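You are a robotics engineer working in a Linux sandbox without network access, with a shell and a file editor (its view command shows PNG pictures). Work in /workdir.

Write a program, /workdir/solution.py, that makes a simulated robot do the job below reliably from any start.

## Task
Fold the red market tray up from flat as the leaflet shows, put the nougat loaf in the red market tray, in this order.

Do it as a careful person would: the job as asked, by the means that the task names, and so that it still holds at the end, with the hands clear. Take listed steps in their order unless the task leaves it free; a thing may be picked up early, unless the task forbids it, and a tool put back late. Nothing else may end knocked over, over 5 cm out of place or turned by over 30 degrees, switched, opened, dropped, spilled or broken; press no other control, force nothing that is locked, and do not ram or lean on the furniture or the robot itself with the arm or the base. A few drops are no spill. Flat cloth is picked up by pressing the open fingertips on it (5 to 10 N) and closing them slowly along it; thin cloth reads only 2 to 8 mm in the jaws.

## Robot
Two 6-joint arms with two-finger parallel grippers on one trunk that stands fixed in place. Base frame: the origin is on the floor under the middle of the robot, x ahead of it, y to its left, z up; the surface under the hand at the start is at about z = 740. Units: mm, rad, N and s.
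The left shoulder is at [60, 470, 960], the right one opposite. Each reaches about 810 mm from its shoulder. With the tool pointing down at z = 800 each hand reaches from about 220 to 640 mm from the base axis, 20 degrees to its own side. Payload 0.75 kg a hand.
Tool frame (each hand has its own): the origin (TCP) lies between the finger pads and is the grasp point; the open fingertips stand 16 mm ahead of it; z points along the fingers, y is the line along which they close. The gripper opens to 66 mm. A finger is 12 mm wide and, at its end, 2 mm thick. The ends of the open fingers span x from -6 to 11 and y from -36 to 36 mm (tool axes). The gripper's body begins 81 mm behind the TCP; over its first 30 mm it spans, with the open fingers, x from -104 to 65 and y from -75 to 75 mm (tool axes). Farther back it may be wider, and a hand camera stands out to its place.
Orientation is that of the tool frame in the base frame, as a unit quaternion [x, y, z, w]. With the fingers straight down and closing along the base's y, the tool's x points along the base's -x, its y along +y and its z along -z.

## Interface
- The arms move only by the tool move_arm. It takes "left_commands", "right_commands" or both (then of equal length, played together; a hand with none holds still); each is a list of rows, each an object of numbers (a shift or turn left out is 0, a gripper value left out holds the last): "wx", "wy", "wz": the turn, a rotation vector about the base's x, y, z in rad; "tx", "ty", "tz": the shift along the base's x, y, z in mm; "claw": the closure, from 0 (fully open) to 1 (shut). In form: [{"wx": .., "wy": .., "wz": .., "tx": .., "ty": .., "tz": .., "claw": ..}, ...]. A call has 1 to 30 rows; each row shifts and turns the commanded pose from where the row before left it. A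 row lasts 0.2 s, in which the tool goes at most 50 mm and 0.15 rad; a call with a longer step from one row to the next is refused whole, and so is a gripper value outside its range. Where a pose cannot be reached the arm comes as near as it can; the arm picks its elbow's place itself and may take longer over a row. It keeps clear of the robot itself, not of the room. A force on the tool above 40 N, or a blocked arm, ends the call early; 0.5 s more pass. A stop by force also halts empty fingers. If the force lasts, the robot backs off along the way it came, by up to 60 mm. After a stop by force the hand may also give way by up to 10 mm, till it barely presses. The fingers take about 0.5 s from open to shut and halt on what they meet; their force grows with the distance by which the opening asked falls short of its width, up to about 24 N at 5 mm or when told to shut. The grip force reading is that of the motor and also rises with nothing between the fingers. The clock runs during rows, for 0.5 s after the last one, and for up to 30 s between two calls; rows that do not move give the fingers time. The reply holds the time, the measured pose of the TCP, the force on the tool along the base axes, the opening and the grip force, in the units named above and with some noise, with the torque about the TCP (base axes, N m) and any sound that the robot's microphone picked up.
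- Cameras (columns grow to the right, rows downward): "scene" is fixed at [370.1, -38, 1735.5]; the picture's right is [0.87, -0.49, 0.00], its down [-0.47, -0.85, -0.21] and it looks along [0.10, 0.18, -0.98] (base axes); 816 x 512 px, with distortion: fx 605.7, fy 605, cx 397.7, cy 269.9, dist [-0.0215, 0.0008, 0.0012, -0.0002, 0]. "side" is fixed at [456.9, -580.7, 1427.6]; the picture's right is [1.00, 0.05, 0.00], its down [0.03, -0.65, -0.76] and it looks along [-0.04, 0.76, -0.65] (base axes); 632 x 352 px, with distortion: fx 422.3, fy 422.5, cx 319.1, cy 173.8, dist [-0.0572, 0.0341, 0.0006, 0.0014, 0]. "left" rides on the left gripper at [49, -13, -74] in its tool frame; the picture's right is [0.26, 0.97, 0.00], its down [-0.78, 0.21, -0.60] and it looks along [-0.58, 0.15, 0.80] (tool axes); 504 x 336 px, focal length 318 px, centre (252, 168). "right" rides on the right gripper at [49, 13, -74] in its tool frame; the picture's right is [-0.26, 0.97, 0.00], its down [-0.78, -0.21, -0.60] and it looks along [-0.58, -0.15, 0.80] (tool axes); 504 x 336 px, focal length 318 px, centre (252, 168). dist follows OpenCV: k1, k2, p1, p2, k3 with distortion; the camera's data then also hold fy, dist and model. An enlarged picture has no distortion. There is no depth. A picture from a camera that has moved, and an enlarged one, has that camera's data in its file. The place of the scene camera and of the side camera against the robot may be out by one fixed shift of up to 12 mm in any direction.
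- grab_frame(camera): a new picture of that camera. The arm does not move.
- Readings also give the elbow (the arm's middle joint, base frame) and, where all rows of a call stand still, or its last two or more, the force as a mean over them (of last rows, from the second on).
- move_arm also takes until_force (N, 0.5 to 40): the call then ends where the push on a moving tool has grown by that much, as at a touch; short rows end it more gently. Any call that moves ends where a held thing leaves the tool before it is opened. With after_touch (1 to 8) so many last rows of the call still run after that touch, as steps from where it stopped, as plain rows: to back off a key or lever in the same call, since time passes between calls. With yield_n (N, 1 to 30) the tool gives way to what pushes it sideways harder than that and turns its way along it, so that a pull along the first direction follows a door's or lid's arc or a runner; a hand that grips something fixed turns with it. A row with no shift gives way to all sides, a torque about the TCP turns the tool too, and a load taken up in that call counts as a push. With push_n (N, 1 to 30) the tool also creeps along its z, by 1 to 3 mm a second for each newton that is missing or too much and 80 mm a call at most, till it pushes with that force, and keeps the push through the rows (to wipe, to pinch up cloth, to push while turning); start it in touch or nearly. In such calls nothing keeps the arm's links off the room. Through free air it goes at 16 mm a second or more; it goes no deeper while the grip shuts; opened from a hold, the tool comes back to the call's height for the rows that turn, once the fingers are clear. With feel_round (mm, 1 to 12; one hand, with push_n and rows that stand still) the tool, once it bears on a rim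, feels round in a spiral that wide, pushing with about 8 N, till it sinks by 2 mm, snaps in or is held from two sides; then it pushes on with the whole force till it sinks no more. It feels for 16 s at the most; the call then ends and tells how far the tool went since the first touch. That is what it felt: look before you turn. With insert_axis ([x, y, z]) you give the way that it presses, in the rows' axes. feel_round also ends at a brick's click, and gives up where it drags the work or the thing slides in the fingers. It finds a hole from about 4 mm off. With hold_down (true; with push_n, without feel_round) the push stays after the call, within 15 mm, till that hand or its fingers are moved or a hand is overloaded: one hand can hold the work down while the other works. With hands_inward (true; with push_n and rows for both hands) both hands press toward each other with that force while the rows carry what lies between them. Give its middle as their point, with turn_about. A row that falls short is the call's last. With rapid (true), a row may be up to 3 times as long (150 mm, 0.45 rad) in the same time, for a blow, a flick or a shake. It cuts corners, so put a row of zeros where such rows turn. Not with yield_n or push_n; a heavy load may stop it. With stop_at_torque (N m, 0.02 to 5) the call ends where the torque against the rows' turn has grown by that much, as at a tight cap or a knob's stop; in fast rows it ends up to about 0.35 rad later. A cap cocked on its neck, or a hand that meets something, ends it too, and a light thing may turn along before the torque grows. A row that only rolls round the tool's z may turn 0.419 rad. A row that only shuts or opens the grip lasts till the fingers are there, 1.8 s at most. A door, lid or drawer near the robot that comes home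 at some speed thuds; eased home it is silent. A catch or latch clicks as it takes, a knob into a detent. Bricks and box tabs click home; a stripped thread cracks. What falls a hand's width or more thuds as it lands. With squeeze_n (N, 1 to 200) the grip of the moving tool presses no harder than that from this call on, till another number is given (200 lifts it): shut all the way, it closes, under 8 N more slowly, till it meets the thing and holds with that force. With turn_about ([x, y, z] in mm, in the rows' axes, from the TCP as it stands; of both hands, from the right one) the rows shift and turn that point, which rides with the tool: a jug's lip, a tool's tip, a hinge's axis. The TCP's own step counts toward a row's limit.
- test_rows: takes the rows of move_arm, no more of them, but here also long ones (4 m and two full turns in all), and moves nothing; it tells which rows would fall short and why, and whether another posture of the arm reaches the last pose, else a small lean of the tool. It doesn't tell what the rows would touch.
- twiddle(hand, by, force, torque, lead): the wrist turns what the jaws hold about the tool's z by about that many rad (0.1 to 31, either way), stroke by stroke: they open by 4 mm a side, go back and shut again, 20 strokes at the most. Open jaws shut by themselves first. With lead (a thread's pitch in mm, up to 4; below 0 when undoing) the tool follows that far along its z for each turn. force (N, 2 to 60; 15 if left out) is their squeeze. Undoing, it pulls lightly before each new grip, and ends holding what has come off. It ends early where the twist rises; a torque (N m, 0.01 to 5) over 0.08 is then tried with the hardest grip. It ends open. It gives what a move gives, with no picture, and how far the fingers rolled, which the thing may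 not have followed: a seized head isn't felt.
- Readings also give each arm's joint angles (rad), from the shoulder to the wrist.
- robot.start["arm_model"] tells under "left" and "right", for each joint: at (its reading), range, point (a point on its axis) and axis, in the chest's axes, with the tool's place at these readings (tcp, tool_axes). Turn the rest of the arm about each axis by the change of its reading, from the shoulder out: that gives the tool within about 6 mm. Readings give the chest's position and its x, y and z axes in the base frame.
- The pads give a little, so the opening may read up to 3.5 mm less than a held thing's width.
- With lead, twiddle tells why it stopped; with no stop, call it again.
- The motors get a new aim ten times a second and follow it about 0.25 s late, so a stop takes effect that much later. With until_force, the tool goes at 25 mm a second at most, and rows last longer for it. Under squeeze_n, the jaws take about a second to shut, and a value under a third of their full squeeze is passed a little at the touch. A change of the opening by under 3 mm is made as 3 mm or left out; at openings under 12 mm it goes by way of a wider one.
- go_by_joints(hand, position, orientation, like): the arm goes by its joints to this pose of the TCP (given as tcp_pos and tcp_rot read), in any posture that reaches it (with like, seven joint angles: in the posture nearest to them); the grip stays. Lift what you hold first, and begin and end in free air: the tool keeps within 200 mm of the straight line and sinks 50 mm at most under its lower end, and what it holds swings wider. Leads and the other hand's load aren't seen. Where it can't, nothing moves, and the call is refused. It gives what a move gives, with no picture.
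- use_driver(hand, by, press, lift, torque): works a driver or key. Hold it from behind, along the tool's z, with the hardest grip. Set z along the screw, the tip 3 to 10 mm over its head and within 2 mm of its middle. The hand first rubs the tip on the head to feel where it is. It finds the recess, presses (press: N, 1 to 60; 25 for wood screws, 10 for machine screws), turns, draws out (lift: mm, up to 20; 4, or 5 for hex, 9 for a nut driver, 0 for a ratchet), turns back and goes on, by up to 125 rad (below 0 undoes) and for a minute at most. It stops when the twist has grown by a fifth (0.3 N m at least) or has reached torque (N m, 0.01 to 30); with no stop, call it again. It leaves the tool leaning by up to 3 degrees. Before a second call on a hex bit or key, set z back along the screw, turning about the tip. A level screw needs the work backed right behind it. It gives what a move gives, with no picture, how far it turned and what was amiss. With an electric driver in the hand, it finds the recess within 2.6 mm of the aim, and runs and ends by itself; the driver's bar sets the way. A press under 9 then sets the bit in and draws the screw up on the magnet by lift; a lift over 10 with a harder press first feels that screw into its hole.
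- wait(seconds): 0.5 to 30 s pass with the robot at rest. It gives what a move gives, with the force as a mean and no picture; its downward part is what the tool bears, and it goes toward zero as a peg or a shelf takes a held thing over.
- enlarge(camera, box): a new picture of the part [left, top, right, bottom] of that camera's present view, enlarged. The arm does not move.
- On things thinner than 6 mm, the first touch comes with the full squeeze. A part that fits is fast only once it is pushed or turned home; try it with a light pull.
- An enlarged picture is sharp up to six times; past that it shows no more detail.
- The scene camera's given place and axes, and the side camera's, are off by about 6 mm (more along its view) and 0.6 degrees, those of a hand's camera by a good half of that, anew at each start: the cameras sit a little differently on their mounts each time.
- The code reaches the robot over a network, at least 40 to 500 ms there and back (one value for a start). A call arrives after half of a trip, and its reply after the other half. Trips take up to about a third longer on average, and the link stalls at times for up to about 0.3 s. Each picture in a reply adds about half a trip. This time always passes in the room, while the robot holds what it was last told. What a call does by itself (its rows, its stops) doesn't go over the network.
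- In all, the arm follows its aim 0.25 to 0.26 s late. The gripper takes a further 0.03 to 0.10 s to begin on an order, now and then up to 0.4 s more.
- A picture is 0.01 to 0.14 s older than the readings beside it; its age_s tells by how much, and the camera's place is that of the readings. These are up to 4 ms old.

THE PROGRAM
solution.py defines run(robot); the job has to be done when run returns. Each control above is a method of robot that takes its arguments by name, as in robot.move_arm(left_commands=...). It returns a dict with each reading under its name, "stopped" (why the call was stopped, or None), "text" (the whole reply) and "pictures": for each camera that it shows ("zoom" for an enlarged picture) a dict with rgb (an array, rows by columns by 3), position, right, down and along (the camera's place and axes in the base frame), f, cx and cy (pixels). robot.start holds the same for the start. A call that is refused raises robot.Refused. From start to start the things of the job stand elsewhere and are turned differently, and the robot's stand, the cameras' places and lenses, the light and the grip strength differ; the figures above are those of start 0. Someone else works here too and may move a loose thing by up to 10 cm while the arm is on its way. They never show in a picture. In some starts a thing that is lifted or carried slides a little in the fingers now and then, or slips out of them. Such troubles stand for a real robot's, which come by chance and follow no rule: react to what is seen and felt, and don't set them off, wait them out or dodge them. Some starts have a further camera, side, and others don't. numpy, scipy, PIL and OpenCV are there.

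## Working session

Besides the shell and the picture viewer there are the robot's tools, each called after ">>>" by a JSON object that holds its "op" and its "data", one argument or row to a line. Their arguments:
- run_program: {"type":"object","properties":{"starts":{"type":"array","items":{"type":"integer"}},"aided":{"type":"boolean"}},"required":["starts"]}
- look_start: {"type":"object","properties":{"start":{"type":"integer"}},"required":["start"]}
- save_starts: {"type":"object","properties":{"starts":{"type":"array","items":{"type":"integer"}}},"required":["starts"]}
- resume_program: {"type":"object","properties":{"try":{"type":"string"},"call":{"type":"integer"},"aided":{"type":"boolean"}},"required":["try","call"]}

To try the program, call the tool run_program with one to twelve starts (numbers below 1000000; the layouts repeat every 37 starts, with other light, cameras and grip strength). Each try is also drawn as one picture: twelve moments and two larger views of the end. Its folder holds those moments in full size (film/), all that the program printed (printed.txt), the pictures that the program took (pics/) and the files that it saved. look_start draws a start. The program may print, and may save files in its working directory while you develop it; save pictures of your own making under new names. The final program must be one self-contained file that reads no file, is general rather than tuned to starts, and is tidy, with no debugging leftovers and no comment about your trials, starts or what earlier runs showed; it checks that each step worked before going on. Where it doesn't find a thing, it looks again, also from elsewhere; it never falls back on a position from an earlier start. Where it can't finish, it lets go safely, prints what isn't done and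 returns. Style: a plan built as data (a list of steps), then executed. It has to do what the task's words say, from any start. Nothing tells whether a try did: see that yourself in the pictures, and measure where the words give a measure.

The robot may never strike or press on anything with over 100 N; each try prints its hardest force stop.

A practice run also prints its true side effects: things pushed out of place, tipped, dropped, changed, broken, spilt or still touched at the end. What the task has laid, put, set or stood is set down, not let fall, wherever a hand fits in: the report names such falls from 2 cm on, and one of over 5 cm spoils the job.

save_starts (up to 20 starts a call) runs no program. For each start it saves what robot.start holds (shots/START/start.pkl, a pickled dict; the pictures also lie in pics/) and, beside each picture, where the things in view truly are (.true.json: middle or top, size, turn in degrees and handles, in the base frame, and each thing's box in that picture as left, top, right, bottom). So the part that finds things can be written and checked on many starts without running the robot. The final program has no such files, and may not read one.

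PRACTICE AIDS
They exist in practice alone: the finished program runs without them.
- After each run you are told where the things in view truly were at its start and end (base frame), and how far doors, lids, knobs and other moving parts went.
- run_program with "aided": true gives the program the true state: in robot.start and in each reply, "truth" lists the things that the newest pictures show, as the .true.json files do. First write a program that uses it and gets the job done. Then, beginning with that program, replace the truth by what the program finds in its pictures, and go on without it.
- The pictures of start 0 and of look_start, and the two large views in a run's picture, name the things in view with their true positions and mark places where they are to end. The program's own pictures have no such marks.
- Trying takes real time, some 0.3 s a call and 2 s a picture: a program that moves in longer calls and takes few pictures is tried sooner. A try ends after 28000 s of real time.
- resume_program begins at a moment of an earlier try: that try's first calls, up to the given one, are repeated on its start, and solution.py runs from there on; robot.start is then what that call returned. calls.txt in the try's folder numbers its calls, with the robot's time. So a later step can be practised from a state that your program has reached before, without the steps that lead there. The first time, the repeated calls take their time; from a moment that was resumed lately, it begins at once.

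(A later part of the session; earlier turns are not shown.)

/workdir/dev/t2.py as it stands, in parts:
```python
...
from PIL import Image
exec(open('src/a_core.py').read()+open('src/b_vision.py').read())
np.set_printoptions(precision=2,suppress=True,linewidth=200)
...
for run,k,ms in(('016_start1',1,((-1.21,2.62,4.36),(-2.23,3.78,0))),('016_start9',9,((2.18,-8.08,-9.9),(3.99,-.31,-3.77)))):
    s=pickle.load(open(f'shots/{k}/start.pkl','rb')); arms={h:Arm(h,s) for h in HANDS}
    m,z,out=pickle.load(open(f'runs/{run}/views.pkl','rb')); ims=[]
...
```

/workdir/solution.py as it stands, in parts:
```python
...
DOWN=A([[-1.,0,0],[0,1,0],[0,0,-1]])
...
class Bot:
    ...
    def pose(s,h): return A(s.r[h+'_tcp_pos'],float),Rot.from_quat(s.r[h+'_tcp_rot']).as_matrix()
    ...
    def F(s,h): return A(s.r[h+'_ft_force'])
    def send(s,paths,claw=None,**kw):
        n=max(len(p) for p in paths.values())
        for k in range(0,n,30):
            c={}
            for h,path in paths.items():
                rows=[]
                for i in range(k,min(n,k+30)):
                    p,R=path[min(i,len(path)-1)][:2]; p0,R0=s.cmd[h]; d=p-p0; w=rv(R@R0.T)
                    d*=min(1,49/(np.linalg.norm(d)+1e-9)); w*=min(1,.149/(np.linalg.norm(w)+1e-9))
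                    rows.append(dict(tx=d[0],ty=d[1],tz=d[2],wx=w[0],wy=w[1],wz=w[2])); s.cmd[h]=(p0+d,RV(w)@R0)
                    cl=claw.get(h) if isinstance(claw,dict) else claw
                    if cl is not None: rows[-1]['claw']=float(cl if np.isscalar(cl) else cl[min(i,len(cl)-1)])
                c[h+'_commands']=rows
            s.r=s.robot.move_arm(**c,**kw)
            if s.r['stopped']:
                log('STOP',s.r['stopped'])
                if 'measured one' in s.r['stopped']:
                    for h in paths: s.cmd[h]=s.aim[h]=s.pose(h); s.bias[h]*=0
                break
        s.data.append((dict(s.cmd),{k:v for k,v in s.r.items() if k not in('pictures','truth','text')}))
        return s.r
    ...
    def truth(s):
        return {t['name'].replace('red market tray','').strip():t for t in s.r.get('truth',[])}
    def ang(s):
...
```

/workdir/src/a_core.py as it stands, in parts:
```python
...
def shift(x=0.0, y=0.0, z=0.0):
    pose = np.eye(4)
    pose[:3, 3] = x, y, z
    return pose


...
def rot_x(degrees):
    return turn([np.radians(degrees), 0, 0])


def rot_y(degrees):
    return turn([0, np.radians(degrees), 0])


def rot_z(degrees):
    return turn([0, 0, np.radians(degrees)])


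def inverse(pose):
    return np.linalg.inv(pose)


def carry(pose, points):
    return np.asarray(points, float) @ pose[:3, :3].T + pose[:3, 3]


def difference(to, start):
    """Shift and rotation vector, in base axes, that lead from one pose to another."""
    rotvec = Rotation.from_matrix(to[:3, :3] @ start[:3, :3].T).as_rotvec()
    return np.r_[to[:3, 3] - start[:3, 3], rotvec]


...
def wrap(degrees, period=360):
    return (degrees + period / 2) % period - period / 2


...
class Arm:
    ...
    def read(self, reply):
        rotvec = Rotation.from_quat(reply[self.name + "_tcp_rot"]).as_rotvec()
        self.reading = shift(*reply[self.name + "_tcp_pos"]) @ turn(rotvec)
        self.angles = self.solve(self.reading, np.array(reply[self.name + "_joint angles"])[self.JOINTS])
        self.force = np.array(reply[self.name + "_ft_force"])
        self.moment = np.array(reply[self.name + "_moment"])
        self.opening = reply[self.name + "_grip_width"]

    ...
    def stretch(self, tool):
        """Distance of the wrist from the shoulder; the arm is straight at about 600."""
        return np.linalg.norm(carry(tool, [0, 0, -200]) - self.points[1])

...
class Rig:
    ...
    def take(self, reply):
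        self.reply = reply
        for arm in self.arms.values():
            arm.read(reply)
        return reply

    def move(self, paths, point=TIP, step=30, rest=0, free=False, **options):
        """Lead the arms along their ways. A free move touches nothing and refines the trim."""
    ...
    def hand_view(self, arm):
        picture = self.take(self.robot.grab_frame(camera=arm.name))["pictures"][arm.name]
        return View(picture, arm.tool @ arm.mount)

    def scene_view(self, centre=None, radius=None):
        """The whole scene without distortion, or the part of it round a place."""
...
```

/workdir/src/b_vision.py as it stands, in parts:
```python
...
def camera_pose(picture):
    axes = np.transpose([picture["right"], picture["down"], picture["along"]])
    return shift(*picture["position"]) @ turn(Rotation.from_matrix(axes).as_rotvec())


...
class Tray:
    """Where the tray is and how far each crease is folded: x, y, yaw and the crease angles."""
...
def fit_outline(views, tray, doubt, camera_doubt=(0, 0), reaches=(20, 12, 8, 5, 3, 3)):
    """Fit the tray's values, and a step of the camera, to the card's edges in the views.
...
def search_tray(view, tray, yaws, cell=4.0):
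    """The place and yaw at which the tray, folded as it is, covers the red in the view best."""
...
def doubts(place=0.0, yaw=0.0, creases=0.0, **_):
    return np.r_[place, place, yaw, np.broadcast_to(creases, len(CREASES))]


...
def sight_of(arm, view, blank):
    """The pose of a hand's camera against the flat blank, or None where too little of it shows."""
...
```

View /workdir/dev/a.png

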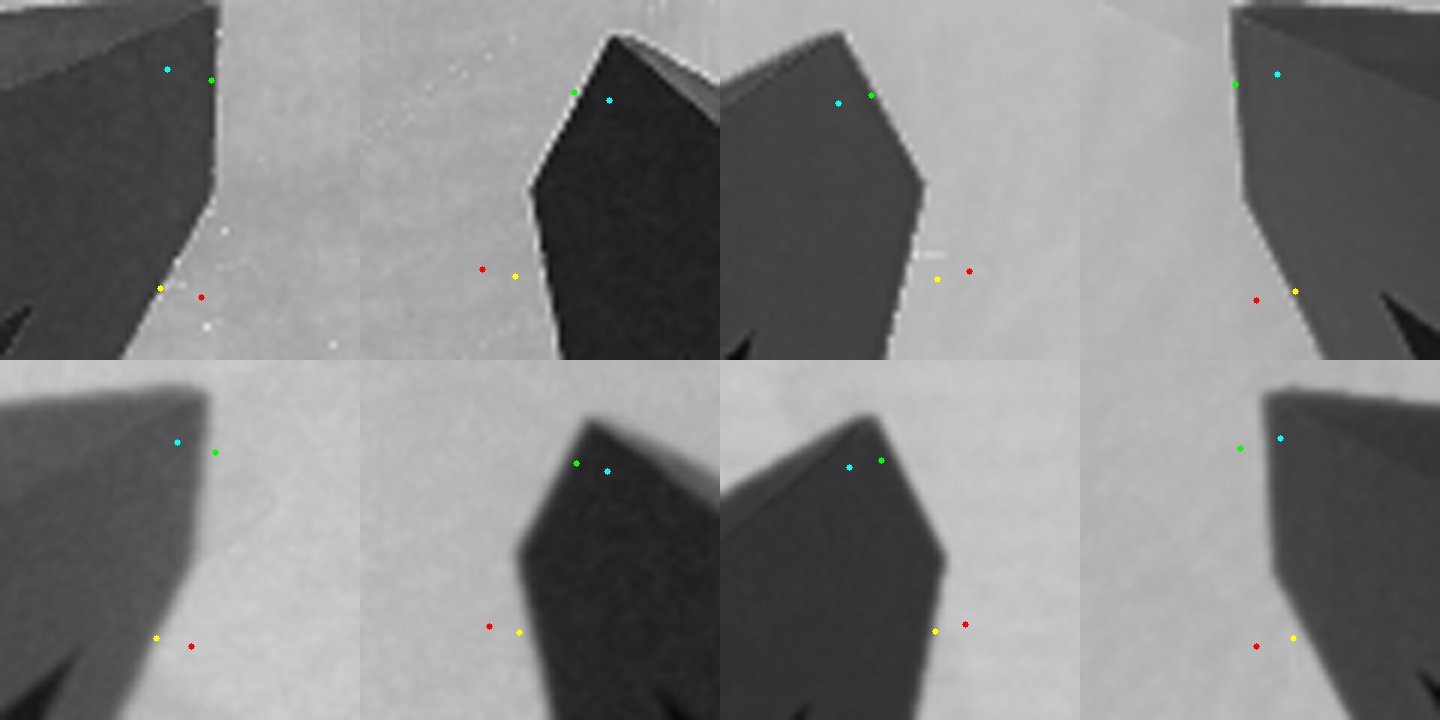

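```bash
cd /workdir && cat > src/c_skills.py <<'E'

# ---------------------------------------------------------------- the job

PARK = {1: shift(300, 430, 960) @ DOWN, -1: shift(300, -430, 960) @ DOWN}
COMFORT = 560.0         # the farthest that a wrist goes from its shoulder


def downward(newtons):
    return vec(0, 0, -newtons)


class Job:
    def __init__(self, robot):
        self.rig = Rig(robot)
        self.left, self.right = self.rig.left, self.rig.right
        self.mounts = {arm: arm.mount for arm in self.rig.arms.values()}
        self.sights = []
        self.tray = Tray([400, 100] + [0] * (1 + len(CREASES)))

    def park(self, *arms):
        self.rig.move({arm: [Way(PARK[arm.side], opening=OPEN)] for arm in arms}, point=(0, 0, 0), step=40, free=True)

    def find_blank(self):
        view = self.rig.scene_view()
        self.tray, score = search_tray(view, self.tray, np.arange(0, 180, 4))
        self.tray = fit_outline([view], self.tray, doubts(10, 4), reaches=(8, 5, 3, 3)).tray

    def viewpoints(self, arm):
        """Varied poses of the tool from which the hand's camera sees the blank."""
        centre = self.tray.pose[:3, 3]
        towards = centre - arm.points[1]
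        bearing = np.degrees(np.arctan2(towards[1], towards[0]))
        for yaw, roll, pitch in ((0, 0, 0), (65, -10, 15), (35, 25, -5), (0, 0, 28), (-35, -25, -5), (-70, 15, 15)):
            for share in (1, 0.8, 0.6, 0.4):
                tool = rot_z(bearing + arm.side * yaw * share) @ rot_x(arm.side * roll) @ rot_y(pitch * share - 25 * (1 - share)) @ DOWN
                camera = tool @ arm.mount
                tool[:3, 3] = centre - carry(camera, vec(0, -0.1, 1) * 290)
                if arm.stretch(tool) < COMFORT and tool[2, 3] > TABLE + 80 and tool[0, 3] > 220:
                    yield tool
                    break

    def calibrate(self):
        sights = []
        for arm in (self.left, self.right):
            for tool in self.viewpoints(arm):
                self.rig.move({arm: [Way(tool)]}, point=(0, 0, 0), step=40, free=True)
                sights.append(sight_of(arm, self.rig.hand_view(arm), self.tray))
            self.park(arm)
        self.sights.append((self.tray, [sight for sight in sights if sight]))
        places, misfit = calibrate([self.left, self.right], self.mounts, self.sights)
        self.tray = Tray([*places[-1], *self.tray.values[3:]])
        self.park(self.left, self.right)
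        view = self.rig.scene_view(self.tray.pose[:3, 3], 230)
        self.rig.scene_error += fit_outline([view], self.tray, doubts(), (10, 0.01), (60, 40, 20, 12, 8, 5, 3)).camera
        return misfit

E
cat > dev/dbg.py <<'E'
import time,pickle
np.set_printoptions(precision=1, suppress=True, linewidth=200)
LOG=open('log.txt','w'); T0=time.time()
def log(*a): print(*a,file=LOG,flush=True)
def truth(job): return {t['name'].replace('red market tray','').strip():t for t in job.rig.reply.get('truth',[])}
def true_tray(job):
    T=truth(job); t=T['']; y=job.tray.values[2]; y=y+wrap(t['yaw']-y,180); tr=Tray([*t['centre'][:2],y]+[0]*12); fl=1 if abs(wrap(y-t['yaw']))<90 else -1
    for n,x in T.items():
        if 'now' not in x: continue
        e=fl*(1 if 'right' in n else -1); s=fl*(-1 if 'front' in n else 1)
        k=('ear',e,s) if 'ear' in n else ('outer',e) if 'outer' in n else ('top',e) if 'top' in n else ('inner',e) if 'inner' in n else ('wall',s)
        tr[k]=x['now']
    return tr
def nm(k): return k[0][0]+''.join('+-'[i<0] for i in k[1:])
def st(tr): return '@%.0f,%.0f/%.0f '%tuple(tr.values[:3])+' '.join('%s=%.0f'%(nm(k),tr[k]) for k in CREASES if abs(tr[k])>1.5)
def ang(job):
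    if '' not in truth(job): return ''
    snd=[l for l in job.rig.reply['text'].split('\n') if 'ound' in l or 'click' in l or 'heard' in l]; tl=truth(job)['']['tilt']
    return st(true_tray(job))+(' tilt%d'%tl if tl else '')+(' '+str(snd) if snd else '')+(' STOP '+job.rig.reply['stopped'][:60] if job.rig.reply['stopped'] else '')
def show(job,arm,frame,tag='',point=TIP):
    I=inverse(frame); T=I@arm.tool@shift(*point); e=difference(T,I@arm.aim@shift(*point))
    log(tag,arm.name[0],T[:3,3],'e',e[:3],np.degrees(e[3:]),'F',(I[:3,:3]@arm.force).round().astype(int),'M%.2f'%(I[:3,:3]@arm.moment)[0],'w',arm.opening,ang(job))
def side(job,rad=130,cam='side'):
    c=job.rig.robot.start['pictures'][cam]; x,y,z=carry(inverse(camera_pose(c)),job.tray.pose[:3,3]+[0,0,30]); H,W=c['rgb'].shape[:2]; hh=rad*c['f']/z; hw=hh*W/H
    u=np.clip(c['cx']+c['f']*x/z,hw,W-hw); v=np.clip(c['cy']+c['f']*y/z,hh,H-hh); job.rig.take(job.rig.robot.enlarge(camera=cam,box=[int(u-hw),int(v-hh),int(u+hw),int(v+hh)]))
def save(job,name):
    s=dict(arms={a.name:{k:getattr(a,k).tolist() for k in('zero','slack','trim','mount','command','aim')} for a in job.rig.arms.values()},scene=job.rig.scene_error.tolist(),tray=job.tray.values.tolist(),calls=job.rig.robot.n,extra=getattr(job,'extra',None))
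    open(name+'.state','w').write(repr(s)); log('saved',name,'call',job.rig.robot.n,'real %.0f'%(time.time()-T0))
class Count:
    def __init__(s,r,n=0,start=None): s.r=r; s.n=n; s.start=start or r.start; s.Refused=r.Refused
    def __getattr__(s,k):
        def f(**kw): s.n+=1; return getattr(s.r,k)(**kw)
        return f
def begin(robot):
    if STATE is None: return Job(Count(robot))
    import base64,zlib
    s0=pickle.loads(zlib.decompress(base64.b64decode(START0)))
    for c in s0['pictures'].values(): c['rgb']=np.zeros(c['rgb'],'u1')
    job=Job(Count(robot,STATE['calls'],s0))
    for a in job.rig.arms.values():
        for k,v in STATE['arms'][a.name].items(): setattr(a,k,np.array(v))
    job.rig.scene_error=np.array(STATE['scene']); job.tray=Tray(STATE['tray']); job.rig.take(robot.start); job.extra=STATE['extra']; return job
E
cat > dev/mk.py <<'E'
import sys,glob,pickle,zlib,base64,re,os
os.chdir('/workdir'); src=''.join(open(f).read() for f in sorted(glob.glob('src/[a-y]_*.py')))+open('dev/dbg.py').read(); st='STATE=None\n'
if len(sys.argv)>2:
    d=sorted(glob.glob('runs/'+sys.argv[2]+'*/'+sys.argv[3]+'.state'))[-1]; k=int(re.search(r'start(\d+)',d).group(1)); s0=pickle.load(open(f'shots/{k}/start.pkl','rb'))
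    for c in s0['pictures'].values(): c['rgb']=c['rgb'].shape
    s=open(d).read(); st='STATE='+s+'\nSTART0='+repr(base64.b64encode(zlib.compress(pickle.dumps(s0))))+'\n'; print(d,eval(s)['calls'])
open('solution.py','w').write(src+st+open('dev/'+sys.argv[1]+'.py').read())
E
cat > dev/L <<'E'
#!/bin/bash
cd /workdir; for d in $(ls -d runs/*/ | tail -${1:-1}); do echo $d; cat $d/log.txt; done
E
chmod +x dev/L; cat > dev/e11.py <<'E'
def run(robot):
    job=begin(robot); job.park(job.left,job.right); job.find_blank(); log(st(job.tray),ang(job))
    log('misfit',job.calibrate(),[len(g[1]) for g in job.sights],st(job.tray),job.rig.scene_error)
    for a in job.rig.arms.values(): log(np.degrees(a.zero),a.mount[:3,3],a.trim[:3],np.degrees(a.trim[3:]))
    save(job,'cal')
    rig,arm=job.rig,job.left; F=job.tray.pose; D=rot_z(180)@DOWN
    rig.move({arm:[Way(F@shift(40,0,60)@D)]},free=True); rig.move({arm:[Way(F@shift(40,0,15)@D)]},free=True); show(job,arm,F)
    rig.move({arm:[Way(F@shift(40,0,2)@D,downward(8))]},step=5); show(job,arm,F)
    G=shift(400,170,TABLE)@rot_z(90)
    rig.move({arm:[Way(G@shift(40,0,2)@D,downward(8))]},step=12); show(job,arm,G)
    rig.move({arm:[Way(G@shift(40,0,2)@D),Way(G@shift(40,0,60)@D)]}); show(job,arm,G)
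    job.park(arm); job.find_blank(); log(st(job.tray),ang(job)); save(job,'st1')
E
python3 dev/mk.py e11
```

```text
(no output)
```

>>> {"op": "run_program", "data": {
  "starts": [1],
  "aided": true
}}

```text
start 1: the program crashed; ended at 3 s after 2 calls; force stops 0; side effects: none; picture: runs/017_start1/film.png
truly, at the start (base frame, mm): red market tray middle [423.0, 8.0, 741.0], turned 100.0 degrees; nougat loaf middle [489.0, -341.0, 757.0], turned -178.0 degrees; red market tray inside top [419.0, 7.0, 742.0], turned 100.0 degrees; red market tray right back ear middle [331.0, 104.0, 741.0], turned to 0.0 degrees (shut 90.0, open 0.0); red market tray right outer wall middle [403.0, 121.0, 741.0], turned to 0.0 degrees (shut 90.0, open 0.0); red market tray right wall top middle [398.0, 146.0, 741.0], turned to -0.0 degrees (shut 90.0, open 0.0); red market tray right inner wall middle [394.0, 171.0, 741.0], turned to -0.0 degrees (shut 90.0, open 0.0); red market tray back wall middle [348.0, -5.0, 741.0], turned to -0.0 degrees (shut 90.0, open 0.0); red market tray right front ear middle [476.0, 130.0, 741.0], turned to 0.0 degrees (shut 90.0, open 0.0); red market tray front wall middle [497.0, 21.0, 741.0], turned to -0.0 degrees (shut 90.0, open 0.0); red market tray left back ear middle [370.0, -114.0, 741.0], turned to 0.0 degrees (shut 90.0, open 0.0); red market tray left inner wall middle [452.0, -155.0, 741.0], turned to -0.0 degrees (shut 90.0, open 0.0); red market tray left wall top middle [448.0, -130.0, 741.0], turned to -0.0 degrees (shut 90.0, open 0.0); red market tray left outer wall middle [443.0, -105.0, 741.0], turned to 0.0 degrees (shut 90.0, open 0.0); red market tray left front ear middle [515.0, -88.0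, 741.0], turned to -0.0 degrees (shut 90.0, open 0.0); leaflet middle [714.0, 13.0, 873.0], turned -74.0 degrees
truly, at the end (base frame, mm): red market tray middle [423.0, 8.0, 741.0], turned 100.0 degrees; nougat loaf middle [489.0, -341.0, 757.0], turned -178.0 degrees; red market tray inside top [419.0, 7.0, 742.0], turned 100.0 degrees; red market tray right inner wall middle [394.0, 171.0, 741.0], turned to -0.0 degrees (shut 90.0, open 0.0); red market tray right wall top middle [398.0, 146.0, 741.0], turned to -0.0 degrees (shut 90.0, open 0.0); red market tray left inner wall middle [452.0, -155.0, 741.0], turned to -0.0 degrees (shut 90.0, open 0.0); red market tray left back ear middle [370.0, -114.0, 741.0], turned to 0.0 degrees (shut 90.0, open 0.0); red market tray right outer wall middle [403.0, 121.0, 741.0], turned to 0.0 degrees (shut 90.0, open 0.0); red market tray right back ear middle [331.0, 104.0, 741.0], turned to 0.0 degrees (shut 90.0, open 0.0); red market tray left wall top middle [448.0, -130.0, 741.0], turned to -0.0 degrees (shut 90.0, open 0.0); red market tray right front ear middle [476.0, 130.0, 741.0], turned to 0.0 degrees (shut 90.0, open 0.0); red market tray left outer wall middle [443.0, -105.0, 741.0], turned to 0.0 degrees (shut 90.0, open 0.0)
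truly, parts that move: red market tray right back ear turns from 90 (shut) to 0 (open) degrees: 0 at the start, 0 to 0 on the way, 0 at the end; red market tray right outer wall turns from 90 (shut) to 0 (open) degrees: 0 at the start, 0 to 0 on the way, 0 at the end; red market tray right wall top turns from 90 (shut) to 0 (open) degrees: -0 at the start, -0 to -0 on the way, -0 at the end; red market tray right inner wall turns from 90 (shut) to 0 (open) degrees: -0 at the start, -0 to -0 on the way, -0 at the end; red market tray back wall turns from 90 (shut) to 0 (open) degrees: -0 at the start, -0 to -0 on the way, -0 at the end; red market tray right front ear turns from 90 (shut) to 0 (open) degrees: 0 at the start, 0 to 0 on the way, 0 at the end; red market tray front wall turns from 90 (shut) to 0 (open) degrees: -0 at the start, -0 to -0 on the way, -0 at the end; red market tray left back ear turns from 90 (shut) to 0 (open) degrees: 0 at the start, 0 to 0 on the way, 0 at the end
Traceback (most recent call last):
  File "solution.py", line 607, in run
    job=begin(robot); job.park(job.left,job.right); job.find_blank(); log(st(job.tray),ang(job))
                                                    ~~~~~~~~~~~~~~^^
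  File "solution.py", line 530, in find_blank
    view = self.rig.scene_view()
  File "solution.py", line 246, in scene_view
    picture = self.take(self.robot.enlarge(camera="scene", box=box))["pictures"]["zoom"]
              ~~~~~~~~~^^^^^^^^^^^^^^^^^^^^^^^^^^^^^^^^^^^^^^^^^^^^^
  File "solution.py", line 207, in take
    arm.read(reply)
    ~~~~~~~~^^^^^^^
  File "solution.py", line 117, in read
    rotvec = Rotation.from_quat(reply[self.name + "_tcp_rot"]).as_rotvec()
                                ~~~~~^^^^^^^^^^^^^^^^^^^^^^^^
KeyError: 'left_tcp_rot'
```

```bash
cd /workdir && dev/L; tail -3 $(ls -d runs/* | tail -1)/calls.txt | cut -c1-150
```

```text
runs/017_start1/
1 2.8 s move_arm
2 3.1 s enlarge
```

```bash
cd /workdir && python3 - <<'E'
s=open('src/a_core.py').read()
s=s.replace("""        self.reply = reply
        for arm in self.arms.values():
            arm.read(reply)
""","""        self.reply = reply
        if "left_tcp_pos" in reply:
            for arm in self.arms.values():
                arm.read(reply)
""")
open('src/a_core.py','w').write(s)
s=open('dev/dbg.py').read()
s=s.replace("job.rig.reply['stopped'][:60] if job.rig.reply['stopped']","job.rig.reply['stopped'][:60] if job.rig.reply.get('stopped')")
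open('dev/dbg.py','w').write(s)
s=open('dev/e11.py').read()
s=s.replace("save(job,'cal')","log(list(job.rig.robot.grab_frame(camera='left'))); save(job,'cal')")
open('dev/e11.py','w').write(s)
E
python3 dev/mk.py e11
```

```text
(no output)
```

>>> {"op": "run_program", "data": {
  "starts": [1],
  "aided": true
}}

```text
start 1: the program ran to its end; ended at 74 s after 38 calls; force stops 0; side effects: none; picture: runs/018_start1/film.png
truly, at the start (base frame, mm): red market tray middle [423.0, 8.0, 741.0], turned 100.0 degrees; nougat loaf middle [489.0, -341.0, 757.0], turned -178.0 degrees; red market tray inside top [419.0, 7.0, 742.0], turned 100.0 degrees; red market tray right back ear middle [331.0, 104.0, 741.0], turned to 0.0 degrees (shut 90.0, open 0.0); red market tray right outer wall middle [403.0, 121.0, 741.0], turned to 0.0 degrees (shut 90.0, open 0.0); red market tray right wall top middle [398.0, 146.0, 741.0], turned to -0.0 degrees (shut 90.0, open 0.0); red market tray right inner wall middle [394.0, 171.0, 741.0], turned to -0.0 degrees (shut 90.0, open 0.0); red market tray back wall middle [348.0, -5.0, 741.0], turned to -0.0 degrees (shut 90.0, open 0.0); red market tray right front ear middle [476.0, 130.0, 741.0], turned to 0.0 degrees (shut 90.0, open 0.0); red market tray front wall middle [497.0, 21.0, 741.0], turned to -0.0 degrees (shut 90.0, open 0.0); red market tray left back ear middle [370.0, -114.0, 741.0], turned to 0.0 degrees (shut 90.0, open 0.0); red market tray left inner wall middle [452.0, -155.0, 741.0], turned to -0.0 degrees (shut 90.0, open 0.0); red market tray left wall top middle [448.0, -130.0, 741.0], turned to -0.0 degrees (shut 90.0, open 0.0); red market tray left outer wall middle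 [443.0, -105.0, 741.0], turned to 0.0 degrees (shut 90.0, open 0.0); red market tray left front ear middle [515.0, -88.0, 741.0], turned to -0.0 degrees (shut 90.0, open 0.0); leaflet middle [714.0, 13.0, 873.0], turned -74.0 degrees
truly, at the end (base frame, mm): red market tray middle [413.0, 127.0, 741.0], turned 96.0 degrees; nougat loaf middle [489.0, -341.0, 757.0], turned -178.0 degrees; red market tray inside top [409.0, 126.0, 742.0], turned 96.0 degrees; red market tray right inner wall middle [395.0, 291.0, 741.0], turned to 0.0 degrees (shut 90.0, open 0.0); red market tray right wall top middle [398.0, 266.0, 741.0], turned to 0.0 degrees (shut 90.0, open 0.0); red market tray right back ear middle [328.0, 229.0, 741.0], turned to 0.3 degrees (shut 90.0, open 0.0); red market tray right outer wall middle [401.0, 240.0, 741.0], turned to 0.0 degrees (shut 90.0, open 0.0); red market tray right front ear middle [474.0, 245.0, 741.0], turned to 0.1 degrees (shut 90.0, open 0.0); red market tray back wall middle [338.0, 118.0, 741.0], turned to 0.3 degrees (shut 90.0, open 0.0); red market tray front wall middle [488.0, 135.0, 741.0], turned to 0.5 degrees (shut 90.0, open 0.0)
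truly, parts that move: red market tray right back ear turns from 90 (shut) to 0 (open) degrees: 0 at the start, 0 to 0.3 on the way, 0.3 at the end; red market tray right outer wall turns from 90 (shut) to 0 (open) degrees: 0 at the start, 0 to 0 on the way, 0 at the end; red market tray right wall top turns from 90 (shut) to 0 (open) degrees: -0 at the start, -0 to -0 on the way, 0 at the end; red market tray right inner wall turns from 90 (shut) to 0 (open) degrees: -0 at the start, -0 to -0 on the way, 0 at the end; red market tray back wall turns from 90 (shut) to 0 (open) degrees: -0 at the start, -0 to 0.3 on the way, 0.3 at the end; red market tray right front ear turns from 90 (shut) to 0 (open) degrees: 0 at the start, 0 to 0.1 on the way, 0.1 at the end; red market tray front wall turns from 90 (shut) to 0 (open) degrees: -0 at the start, -0 to 0.5 on the way, 0.5 at the end; red market tray left back ear turns from 90 (shut) to 0 (open) degrees: 0 at the start, 0 to 0.3 on the way, 0.3 at the end
```

```bash
cd /workdir && dev/L; tail -3 $(ls -d runs/* | tail -1)/calls.txt | cut -c1-150
```

```text
runs/018_start1/
@423,18/100  @423,8/100 
misfit 0.9095161130881227 [12] @419,12/101  [ -5.3   1.5 -12.4  -0.   -0.    0. ]
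[-1.3  0.1 -0.3  2.   2.7  1.5] [ 49.7  -9.8 -68.9] [-0.9 -0.4 -0.7] [-0.1  0.2 -0.2]
[-0.1  0.1 -0.3  1.5  0.5 -1.9] [ 46.6  17.  -73.9] [ 1.7  0.5 -1. ] [-0.  -0.1  0.3]
['stopped', 'text', 'taken', 'truth', 'pictures']
saved cal call 31 real 40
 l [38.6 -0.9 14.9] e [-1.4 -0.9 -0.1] [0.  0.4 0.1] F [-2  0  2] M0.04 w 65.9 @423,8/100 
 l [43.4  1.6  1.3] e [ 3.4  1.6 -0.7] [ 0.6 -0.9  0.4] F [ 8  5 16] M-0.31 w 65.7 @423,8/100 
 l [27.5  5.3  1.5] e [-12.5   5.3  -0.5] [ 0.   0.4 -1.6] F [-8 -4 12] M-0.03 w 65.9 @412,123/96 
 l [41.3 -3.4 61.1] e [ 1.3 -3.4  1.1] [ 0.4 -0.4  0.1] F [ 0  1 -3] M-0.08 w 65.9 @413,127/96 
@408,130/97  @413,127/96 
saved st1 call 38 real 51
36 69.8 s move_arm
37 73.8 s move_arm
38 74.1 s enlarge
```

```bash
cd /workdir && cat > dev/e12.py <<'E'
def look(job,arm,creases=0):
    v=job.rig.hand_view(arm); f=fit_outline([v],job.tray,doubts(6,2,creases),reaches=(20,12,8,5,3,3)); job.tray=f.tray; log('look',f.count,st(job.tray),'|',ang(job))
def wall(job,sd,N=10,SQ=6):
    rig,arm=job.rig,job.left
    def frame(): return job.tray.pose@shift(30,sd*52,0)@rot_z(90+90*sd)
    flip=sd<0 and 1 or 0
    D=(rot_z(180) if frame()[1,0]>0 else np.eye(4))@DOWN; sg=D[1,1]; F=frame()
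    rig.move({arm:[Way(F@shift(0,-23,90)@D,opening=66)]},free=True,squeeze_n=200); look(job,arm); F=frame()
    a=2.5; T=F@shift(0,-22,1)@rot_x(a)@D
    rig.move({arm:[Way(shift(0,0,25)@T)]},free=True); rig.move({arm:[Way(shift(0,0,8)@T)]},free=True); show(job,arm,F,'above')
    rig.move({arm:[Way(T),Way(T,downward(N))]},step=4); show(job,arm,F,'press')
    for a in np.arange(2.2,-1,-.4):
        rig.move({arm:[Way(F@shift(0,-22,1)@rot_x(a)@D,downward(N))]}); show(job,arm,F,'a %.1f'%a)
        if (F[:3,:3].T@arm.moment)[0]>-.1: break
    for cyc,(top,w) in enumerate(((35,50),(35,42),(30,20),(20,0))):
        rig.move({arm:[Way(arm.aim@shift(*TIP),downward(N),w)]},rest=5,squeeze_n=SQ); show(job,arm,F,'sq')
        pt=vec(0,sg*arm.opening/2,16); P=arm.aim@shift(*pt); P=shift(*carry(inverse(F),P[:3,3])); P[2,3]=2
        rig.move({arm:[Way(F@P@rot_x(a-x)@D,downward(N)) for x in np.arange(5,top+1,5)]},point=pt); show(job,arm,F,top,pt)
        if arm.opening<15: break
        rig.move({arm:[Way(F@P@rot_x(a-x)@D,downward(N*.7)) for x in np.arange(top-5,4,-5)]},point=pt); show(job,arm,F,'back',pt)
        rig.move({arm:[Way(arm.aim@shift(*TIP),downward(N*.7),arm.opening+6)]},rest=2); show(job,arm,F,'open',pt)
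        if true_tray(job)['wall',sd]<5: break
    else: pass
    if arm.opening<15:
        side(job)
        for top in (30,40):
            rig.move({arm:[Way(F@P@rot_x(a-top)@D,downward(3))]},point=pt); show(job,arm,F,top,pt)
        side(job)
        rig.move({arm:[Way(F@P@shift(0,0,3)@rot_x(a-10)@D)]},point=pt); show(job,arm,F,'back',pt)
        rig.move({arm:[Way(arm.aim@shift(*TIP),None,25)]},rest=2); show(job,arm,F,'open',pt)
    rig.move({arm:[Way(shift(0,0,70)@arm.aim@shift(*TIP))]}); show(job,arm,F,'up')
    job.tray['wall',sd]=true_tray(job)['wall',sd]
def run(robot):
    job=begin(robot)
    for sd in(-1,1): wall(job,sd)
    side(job); save(job,'walls')
E
python3 dev/mk.py e12 018 st1
```

```text
runs/018_start1/st1.state 38
```

>>> {"op": "resume_program", "data": {
  "try": "runs/018_start1",
  "call": 38,
  "aided": true
}}

```text
start 1: the program ran to its end; ended at 121 s after 24 calls; force stops 0; side effects: none; picture: runs/019_start1/film.png
truly, at the start (base frame, mm): red market tray middle [423.0, 8.0, 741.0], turned 100.0 degrees; nougat loaf middle [489.0, -341.0, 757.0], turned -178.0 degrees; red market tray inside top [419.0, 7.0, 742.0], turned 100.0 degrees; red market tray right back ear middle [331.0, 104.0, 741.0], turned to 0.0 degrees (shut 90.0, open 0.0); red market tray right outer wall middle [403.0, 121.0, 741.0], turned to 0.0 degrees (shut 90.0, open 0.0); red market tray right wall top middle [398.0, 146.0, 741.0], turned to -0.0 degrees (shut 90.0, open 0.0); red market tray right inner wall middle [394.0, 171.0, 741.0], turned to -0.0 degrees (shut 90.0, open 0.0); red market tray back wall middle [348.0, -5.0, 741.0], turned to -0.0 degrees (shut 90.0, open 0.0); red market tray right front ear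 middle [476.0, 130.0, 741.0], turned to 0.0 degrees (shut 90.0, open 0.0); red market tray front wall middle [497.0, 21.0, 741.0], turned to -0.0 degrees (shut 90.0, open 0.0); red market tray left back ear middle [370.0, -114.0, 741.0], turned to 0.0 degrees (shut 90.0, open 0.0); red market tray left inner wall middle [452.0, -155.0, 741.0], turned to -0.0 degrees (shut 90.0, open 0.0); red market tray left wall top middle [448.0, -130.0, 741.0], turned to -0.0 degrees (shut 90.0, open 0.0); red market tray left outer wall middle [443.0, -105.0, 741.0], turned to 0.0 degrees (shut 90.0, open 0.0); red market tray left front ear middle [515.0, -88.0, 741.0], turned to -0.0 degrees (shut 90.0, open 0.0); leaflet middle [714.0, 13.0, 873.0], turned -74.0 degrees
truly, at the end (base frame, mm): red market tray middle [413.0, 128.0, 741.0], turned 96.0 degrees; nougat loaf middle [489.0, -341.0, 757.0], turned -178.0 degrees; red market tray inside top [409.0, 128.0, 742.0], turned 96.0 degrees; red market tray back wall middle [338.0, 120.0, 742.0], turned to 2.9 degrees (shut 90.0, open 0.0); red market tray right back ear middle [328.0, 230.0, 742.0], turned to 0.3 degrees (shut 90.0, open 0.0); red market tray right outer wall middle [401.0, 242.0, 741.0], turned to 0.2 degrees (shut 90.0, open 0.0); red market tray right wall top middle [398.0, 268.0, 741.0], turned to 0.0 degrees (shut 90.0, open 0.0); red market tray left back ear middle [352.0, 10.0, 742.0], turned to 0.3 degrees (shut 90.0, open 0.0); red market tray front wall middle [488.0, 136.0, 741.0], turned to 0.2 degrees (shut 90.0, open 0.0); red market tray right inner wall middle [395.0, 293.0, 741.0], turned to 0.0 degrees (shut 90.0, open 0.0); red market tray left outer wall middle [425.0, 14.0,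 741.0], turned to 0.1 degrees (shut 90.0, open 0.0); red market tray right front ear middle [475.0, 246.0, 741.0], turned to 0.1 degrees (shut 90.0, open 0.0); red market tray left wall top middle [428.0, -11.0, 741.0], turned to -0.1 degrees (shut 90.0, open 0.0); red market tray left front ear middle [498.0, 26.0, 741.0], turned to 0.4 degrees (shut 90.0, open 0.0); red market tray left inner wall middle [431.0, -37.0, 741.0], turned to -0.1 degrees (shut 90.0, open 0.0); leaflet middle [714.0, 13.0, 873.0], turned -74.0 degrees
truly, parts that move: red market tray right back ear turns from 90 (shut) to 0 (open) degrees: 0 at the start, 0 to 0.4 on the way, 0.3 at the end; red market tray right outer wall turns from 90 (shut) to 0 (open) degrees: 0 at the start, 0 to 0.2 on the way, 0.2 at the end; red market tray right wall top turns from 90 (shut) to 0 (open) degrees: -0 at the start, -0 to -0 on the way, 0 at the end; red market tray right inner wall turns from 90 (shut) to 0 (open) degrees: -0 at the start, -0 to -0 on the way, 0 at the end; red market tray back wall turns from 90 (shut) to 0 (open) degrees: -0 at the start, -0 to 2.9 on the way, 2.9 at the end; red market tray right front ear turns from 90 (shut) to 0 (open) degrees: 0 at the start, 0 to 0.1 on the way, 0.1 at the end; red market tray front wall turns from 90 (shut) to 0 (open) degrees: -0 at the start, -0 to 0.5 on the way, 0.2 at the end; red market tray left back ear turns from 90 (shut) to 0 (open) degrees: 0 at the start, 0 to 0.3 on the way, 0.3 at the end
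```

```bash
cd /workdir && dev/L
```

```text
runs/019_start1/
look 74 @409,129/97  | @413,127/96 
above l [ -0.3 -21.9   9.6] e [-0.3  0.1  0.6] [-0.  -0.3 -0.1] F [5 6 2] M0.07 w 65.9 @413,127/96 
press l [ -1.1 -25.    0.7] e [-1.1 -3.  -0.3] [-0.5  0.3 -0.3] F [ 0  1 12] M-0.22 w 65.9 @413,127/96 
a 2.2 l [ -1.1 -25.    0.5] e [-1.1 -3.  -0.5] [-0.7  0.4 -0.2] F [-7 -8 13] M0.47 w 65.8 @413,127/96 
sq l [ -0.7 -21.9   0.2] e [-0.7  0.1 -0.8] [-0.4  0.2 -0.3] F [-4 -4 15] M0.64 w 54.0 @415,127/96 
35 l [-0.8  5.7  1.5] e [-0.8  0.7 -0.5] [1.4 1.2 1.6] F [-3 -2 14] M0.24 w 51.2 @415,127/96 
back l [-0.5  6.9  1.3] e [-0.5  1.9 -0.7] [-0.2  0.1 -1. ] F [ 4  6 10] M0.26 w 49.1 @416,127/96 
open l [-0.5  5.4  1.4] e [-0.5  0.4 -0.6] [ 0.1  0.5 -0.5] F [ 1  2 10] M0.20 w 55.3 @415,127/96 
up l [ -0.8 -23.2  71.6] e [-0.8 -1.2 -1.7] [ 0.3  0.3 -0.1] F [-1  0 -4] M-0.12 w 55.3 @414,128/96 
look 94 @410,131/97  | @414,128/96 
above l [ -1.3 -21.5   8.5] e [-1.3  0.5 -0.5] [0.2 0.1 0.1] F [1 1 2] M-0.09 w 65.9 @414,128/96 
press l [ -0.8 -22.7   0.6] e [-0.8 -0.7 -0.4] [-0.3 -0.1  0.1] F [ 2  1 15] M-0.57 w 65.8 @414,128/96 
a 2.2 l [ -0.9 -22.6   0.5] e [-0.9 -0.6 -0.5] [-0.4 -0.3  0. ] F [-4 -2 16] M-0.40 w 65.9 @414,128/96 
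a 1.8 l [ -0.8 -22.6   0.4] e [-0.8 -0.6 -0.6] [-0.3 -0.2  0. ] F [-4 -4 13] M0.53 w 65.8 @414,128/96 
sq l [ -1.1 -19.6   0.6] e [-1.1  2.4 -0.4] [-0.4 -0.1 -0.1] F [-4 -2 13] M0.49 w 56.3 @413,128/96 
35 l [-1.1 11.   0.5] e [-1.1  4.9 -1.5] [ 2.1  0.2 -0.9] F [-2 -3 14] M0.27 w 50.0 @413,128/96 w+=3
back l [-0.8 10.9  1.2] e [-0.8  4.7 -0.8] [-0.4 -0.4  0.6] F [ 2  3 15] M0.27 w 51.1 @413,128/96 w+=3
open l [-0.7  9.1  1.2] e [-0.7  2.9 -0.8] [ 0.1 -0.1  0.5] F [ 0  1 16] M0.28 w 56.7 @414,128/96 w+=3
up l [  1.3 -19.8  73.7] e [1.3 2.2 0.1] [ 0.1 -0.2 -0.2] F [ 1  0 -4] M0.08 w 57.1 @413,128/96 w+=3
saved walls call 62 real 61
```

```bash
cd /workdir && cat > dev/e13.py <<'E'
def look(job,arm,creases=0):
    v=job.rig.hand_view(arm); f=fit_outline([v],job.tray,doubts(6,2,creases),reaches=(20,12,8,5,3,3)); job.tray=f.tray
def wall(job,sd,N,SQ,steps):
    rig,arm=job.rig,job.left
    def frame(): return job.tray.pose@shift(30,sd*52,0)@rot_z(90+90*sd)
    D=(rot_z(180) if frame()[1,0]>0 else np.eye(4))@DOWN; sg=D[1,1]; F=frame()
    rig.move({arm:[Way(F@shift(0,-23,70)@D,opening=66)]},free=True,squeeze_n=200); look(job,arm); F=frame()
    a=3; T=F@shift(0,-19,1)@rot_x(a)@D
    rig.move({arm:[Way(shift(0,0,10)@T)]},free=True)
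    rig.move({arm:[Way(T),Way(T,downward(N))]},step=4); Ms=[]
    for a in np.arange(2.6,-1,-.3):
        rig.move({arm:[Way(F@shift(0,-19,1)@rot_x(a)@D,downward(N))]}); Ms.append((F[:3,:3].T@arm.moment)[0])
        if Ms[-1]>-.01*N: break
    log('--- sd',sd,'N',N,'SQ',SQ,'a %.1f'%a,np.round(Ms,2).tolist())
    def sh(tag,pt):
        T=inverse(F)@arm.tool@shift(*pt); e=np.degrees(difference(T,D)[3])
        log(tag,T[:3,3],'roll %.1f'%e,'Fz %.0f M %.2f w %.1f g %.1f'%(arm.force[2],(F[:3,:3].T@arm.moment)[0],arm.opening,rig.reply['left_gripper_force']),'ang %.1f'%true_tray(job)['wall',sd],true_tray(job).values[:2])
    sh('lev',TIP)
    rig.move({arm:[Way(arm.aim@shift(*TIP),downward(N),48)]},rest=5,squeeze_n=SQ); sh('sq',TIP)
    rig.move({arm:[Way(arm.aim@shift(*TIP),downward(N),48)]},rest=5,squeeze_n=SQ); sh('sq',TIP)
    pt=vec(0,sg*arm.opening/2,16); P=arm.aim@shift(*pt); P=shift(*carry(inverse(F),P[:3,3])); P[2,3]=2
    for x in steps:
        rig.move({arm:[Way(F@P@rot_x(a-x)@D,downward(N))]},point=pt); sh(x,pt)
        if arm.opening<49.5: break
    rig.move({arm:[Way(F@P@rot_x(a-y)@D,downward(N*.7)) for y in np.arange(x,0,-2)]+[Way(F@P@rot_x(a)@D),Way(F@P@shift(0,0,20)@rot_x(a)@D,None,66)]},point=pt); sh('off',pt)
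def run(robot):
    job=begin(robot)
    for sd,N,SQ in((-1,20,6),(1,20,6),(-1,20,4),(1,20,10),(-1,12,4)): wall(job,sd,N,SQ,(1,2,3.5,5,7,10))
E
python3 dev/mk.py e13 018 st1
```

```text
runs/018_start1/st1.state 38
```

>>> {"op": "resume_program", "data": {
  "try": "runs/018_start1",
  "call": 38,
  "aided": true
}}

```text
start 1: the program ran to its end; ended at 214 s after 85 calls; force stops 0; side effects: none; picture: runs/020_start1/film.png
truly, at the start (base frame, mm): red market tray middle [423.0, 8.0, 741.0], turned 100.0 degrees; nougat loaf middle [489.0, -341.0, 757.0], turned -178.0 degrees; red market tray inside top [419.0, 7.0, 742.0], turned 100.0 degrees; red market tray right back ear middle [331.0, 104.0, 741.0], turned to 0.0 degrees (shut 90.0, open 0.0); red market tray right outer wall middle [403.0, 121.0, 741.0], turned to 0.0 degrees (shut 90.0, open 0.0); red market tray right wall top middle [398.0, 146.0, 741.0], turned to -0.0 degrees (shut 90.0, open 0.0); red market tray right inner wall middle [394.0, 171.0, 741.0], turned to -0.0 degrees (shut 90.0, open 0.0); red market tray back wall middle [348.0, -5.0, 741.0], turned to -0.0 degrees (shut 90.0, open 0.0); red market tray right front ear middle [476.0, 130.0, 741.0], turned to 0.0 degrees (shut 90.0, open 0.0); red market tray front wall middle [497.0, 21.0, 741.0], turned to -0.0 degrees (shut 90.0, open 0.0); red market tray left back ear middle [370.0, -114.0, 741.0], turned to 0.0 degrees (shut 90.0, open 0.0); red market tray left inner wall middle [452.0, -155.0, 741.0], turned to -0.0 degrees (shut 90.0, open 0.0); red market tray left wall top middle [448.0, -130.0, 741.0], turned to -0.0 degrees (shut 90.0, open 0.0); red market tray left outer wall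 middle [443.0, -105.0, 741.0], turned to 0.0 degrees (shut 90.0, open 0.0); red market tray left front ear middle [515.0, -88.0, 741.0], turned to -0.0 degrees (shut 90.0, open 0.0); leaflet middle [714.0, 13.0, 873.0], turned -74.0 degrees
truly, at the end (base frame, mm): red market tray middle [431.0, 128.0, 741.0], turned 96.0 degrees; nougat loaf middle [489.0, -341.0, 757.0], turned -178.0 degrees; red market tray inside top [427.0, 128.0, 742.0], turned 96.0 degrees; red market tray front wall middle [506.0, 137.0, 741.0], turned to -0.1 degrees (shut 90.0, open 0.0); red market tray right front ear middle [492.0, 247.0, 741.0], turned to 0.4 degrees (shut 90.0, open 0.0); red market tray right outer wall middle [418.0, 242.0, 741.0], turned to 0.1 degrees (shut 90.0, open 0.0); red market tray right wall top middle [415.0, 268.0, 741.0], turned to 0.0 degrees (shut 90.0, open 0.0); red market tray back wall middle [356.0, 120.0, 741.0], turned to 1.2 degrees (shut 90.0, open 0.0); red market tray left front ear middle [517.0, 27.0, 741.0], turned to 0.4 degrees (shut 90.0, open 0.0); red market tray right inner wall middle [413.0, 293.0, 741.0], turned to 0.0 degrees (shut 90.0, open 0.0); red market tray right back ear middle [345.0, 230.0, 742.0], turned to 0.4 degrees (shut 90.0, open 0.0); red market tray left outer wall middle [444.0, 15.0, 741.0], turned to 0.2 degrees (shut 90.0, open 0.0); red market tray left wall top middle [446.0, -11.0, 741.0], turned to -0.1 degrees (shut 90.0, open 0.0); red market tray left back ear middle [370.0, 10.0, 742.0], turned to 0.3 degrees (shut 90.0, open 0.0); red market tray left inner wall middle [449.0, -36.0, 741.0], turned to -0.1 degrees (shut 90.0, open 0.0); leaflet middle [714.0, 13.0, 873.0], turned -74.0 degrees
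truly, parts that move: red market tray right back ear turns from 90 (shut) to 0 (open) degrees: 0 at the start, 0 to 0.4 on the way, 0.4 at the end; red market tray right outer wall turns from 90 (shut) to 0 (open) degrees: 0 at the start, 0 to 0.2 on the way, 0.1 at the end; red market tray right wall top turns from 90 (shut) to 0 (open) degrees: -0 at the start, -0 to -0 on the way, 0 at the end; red market tray right inner wall turns from 90 (shut) to 0 (open) degrees: -0 at the start, -0 to -0 on the way, 0 at the end; red market tray back wall turns from 90 (shut) to 0 (open) degrees: -0 at the start, -0 to 13 on the way, 1.2 at the end; red market tray right front ear turns from 90 (shut) to 0 (open) degrees: 0 at the start, 0 to 0.4 on the way, 0.4 at the end; red market tray front wall turns from 90 (shut) to 0 (open) degrees: -0 at the start, -0.1 to 12.3 on the way, -0.1 at the end; red market tray left back ear turns from 90 (shut) to 0 (open) degrees: 0 at the start, 0 to 0.4 on the way, 0.3 at the end
```

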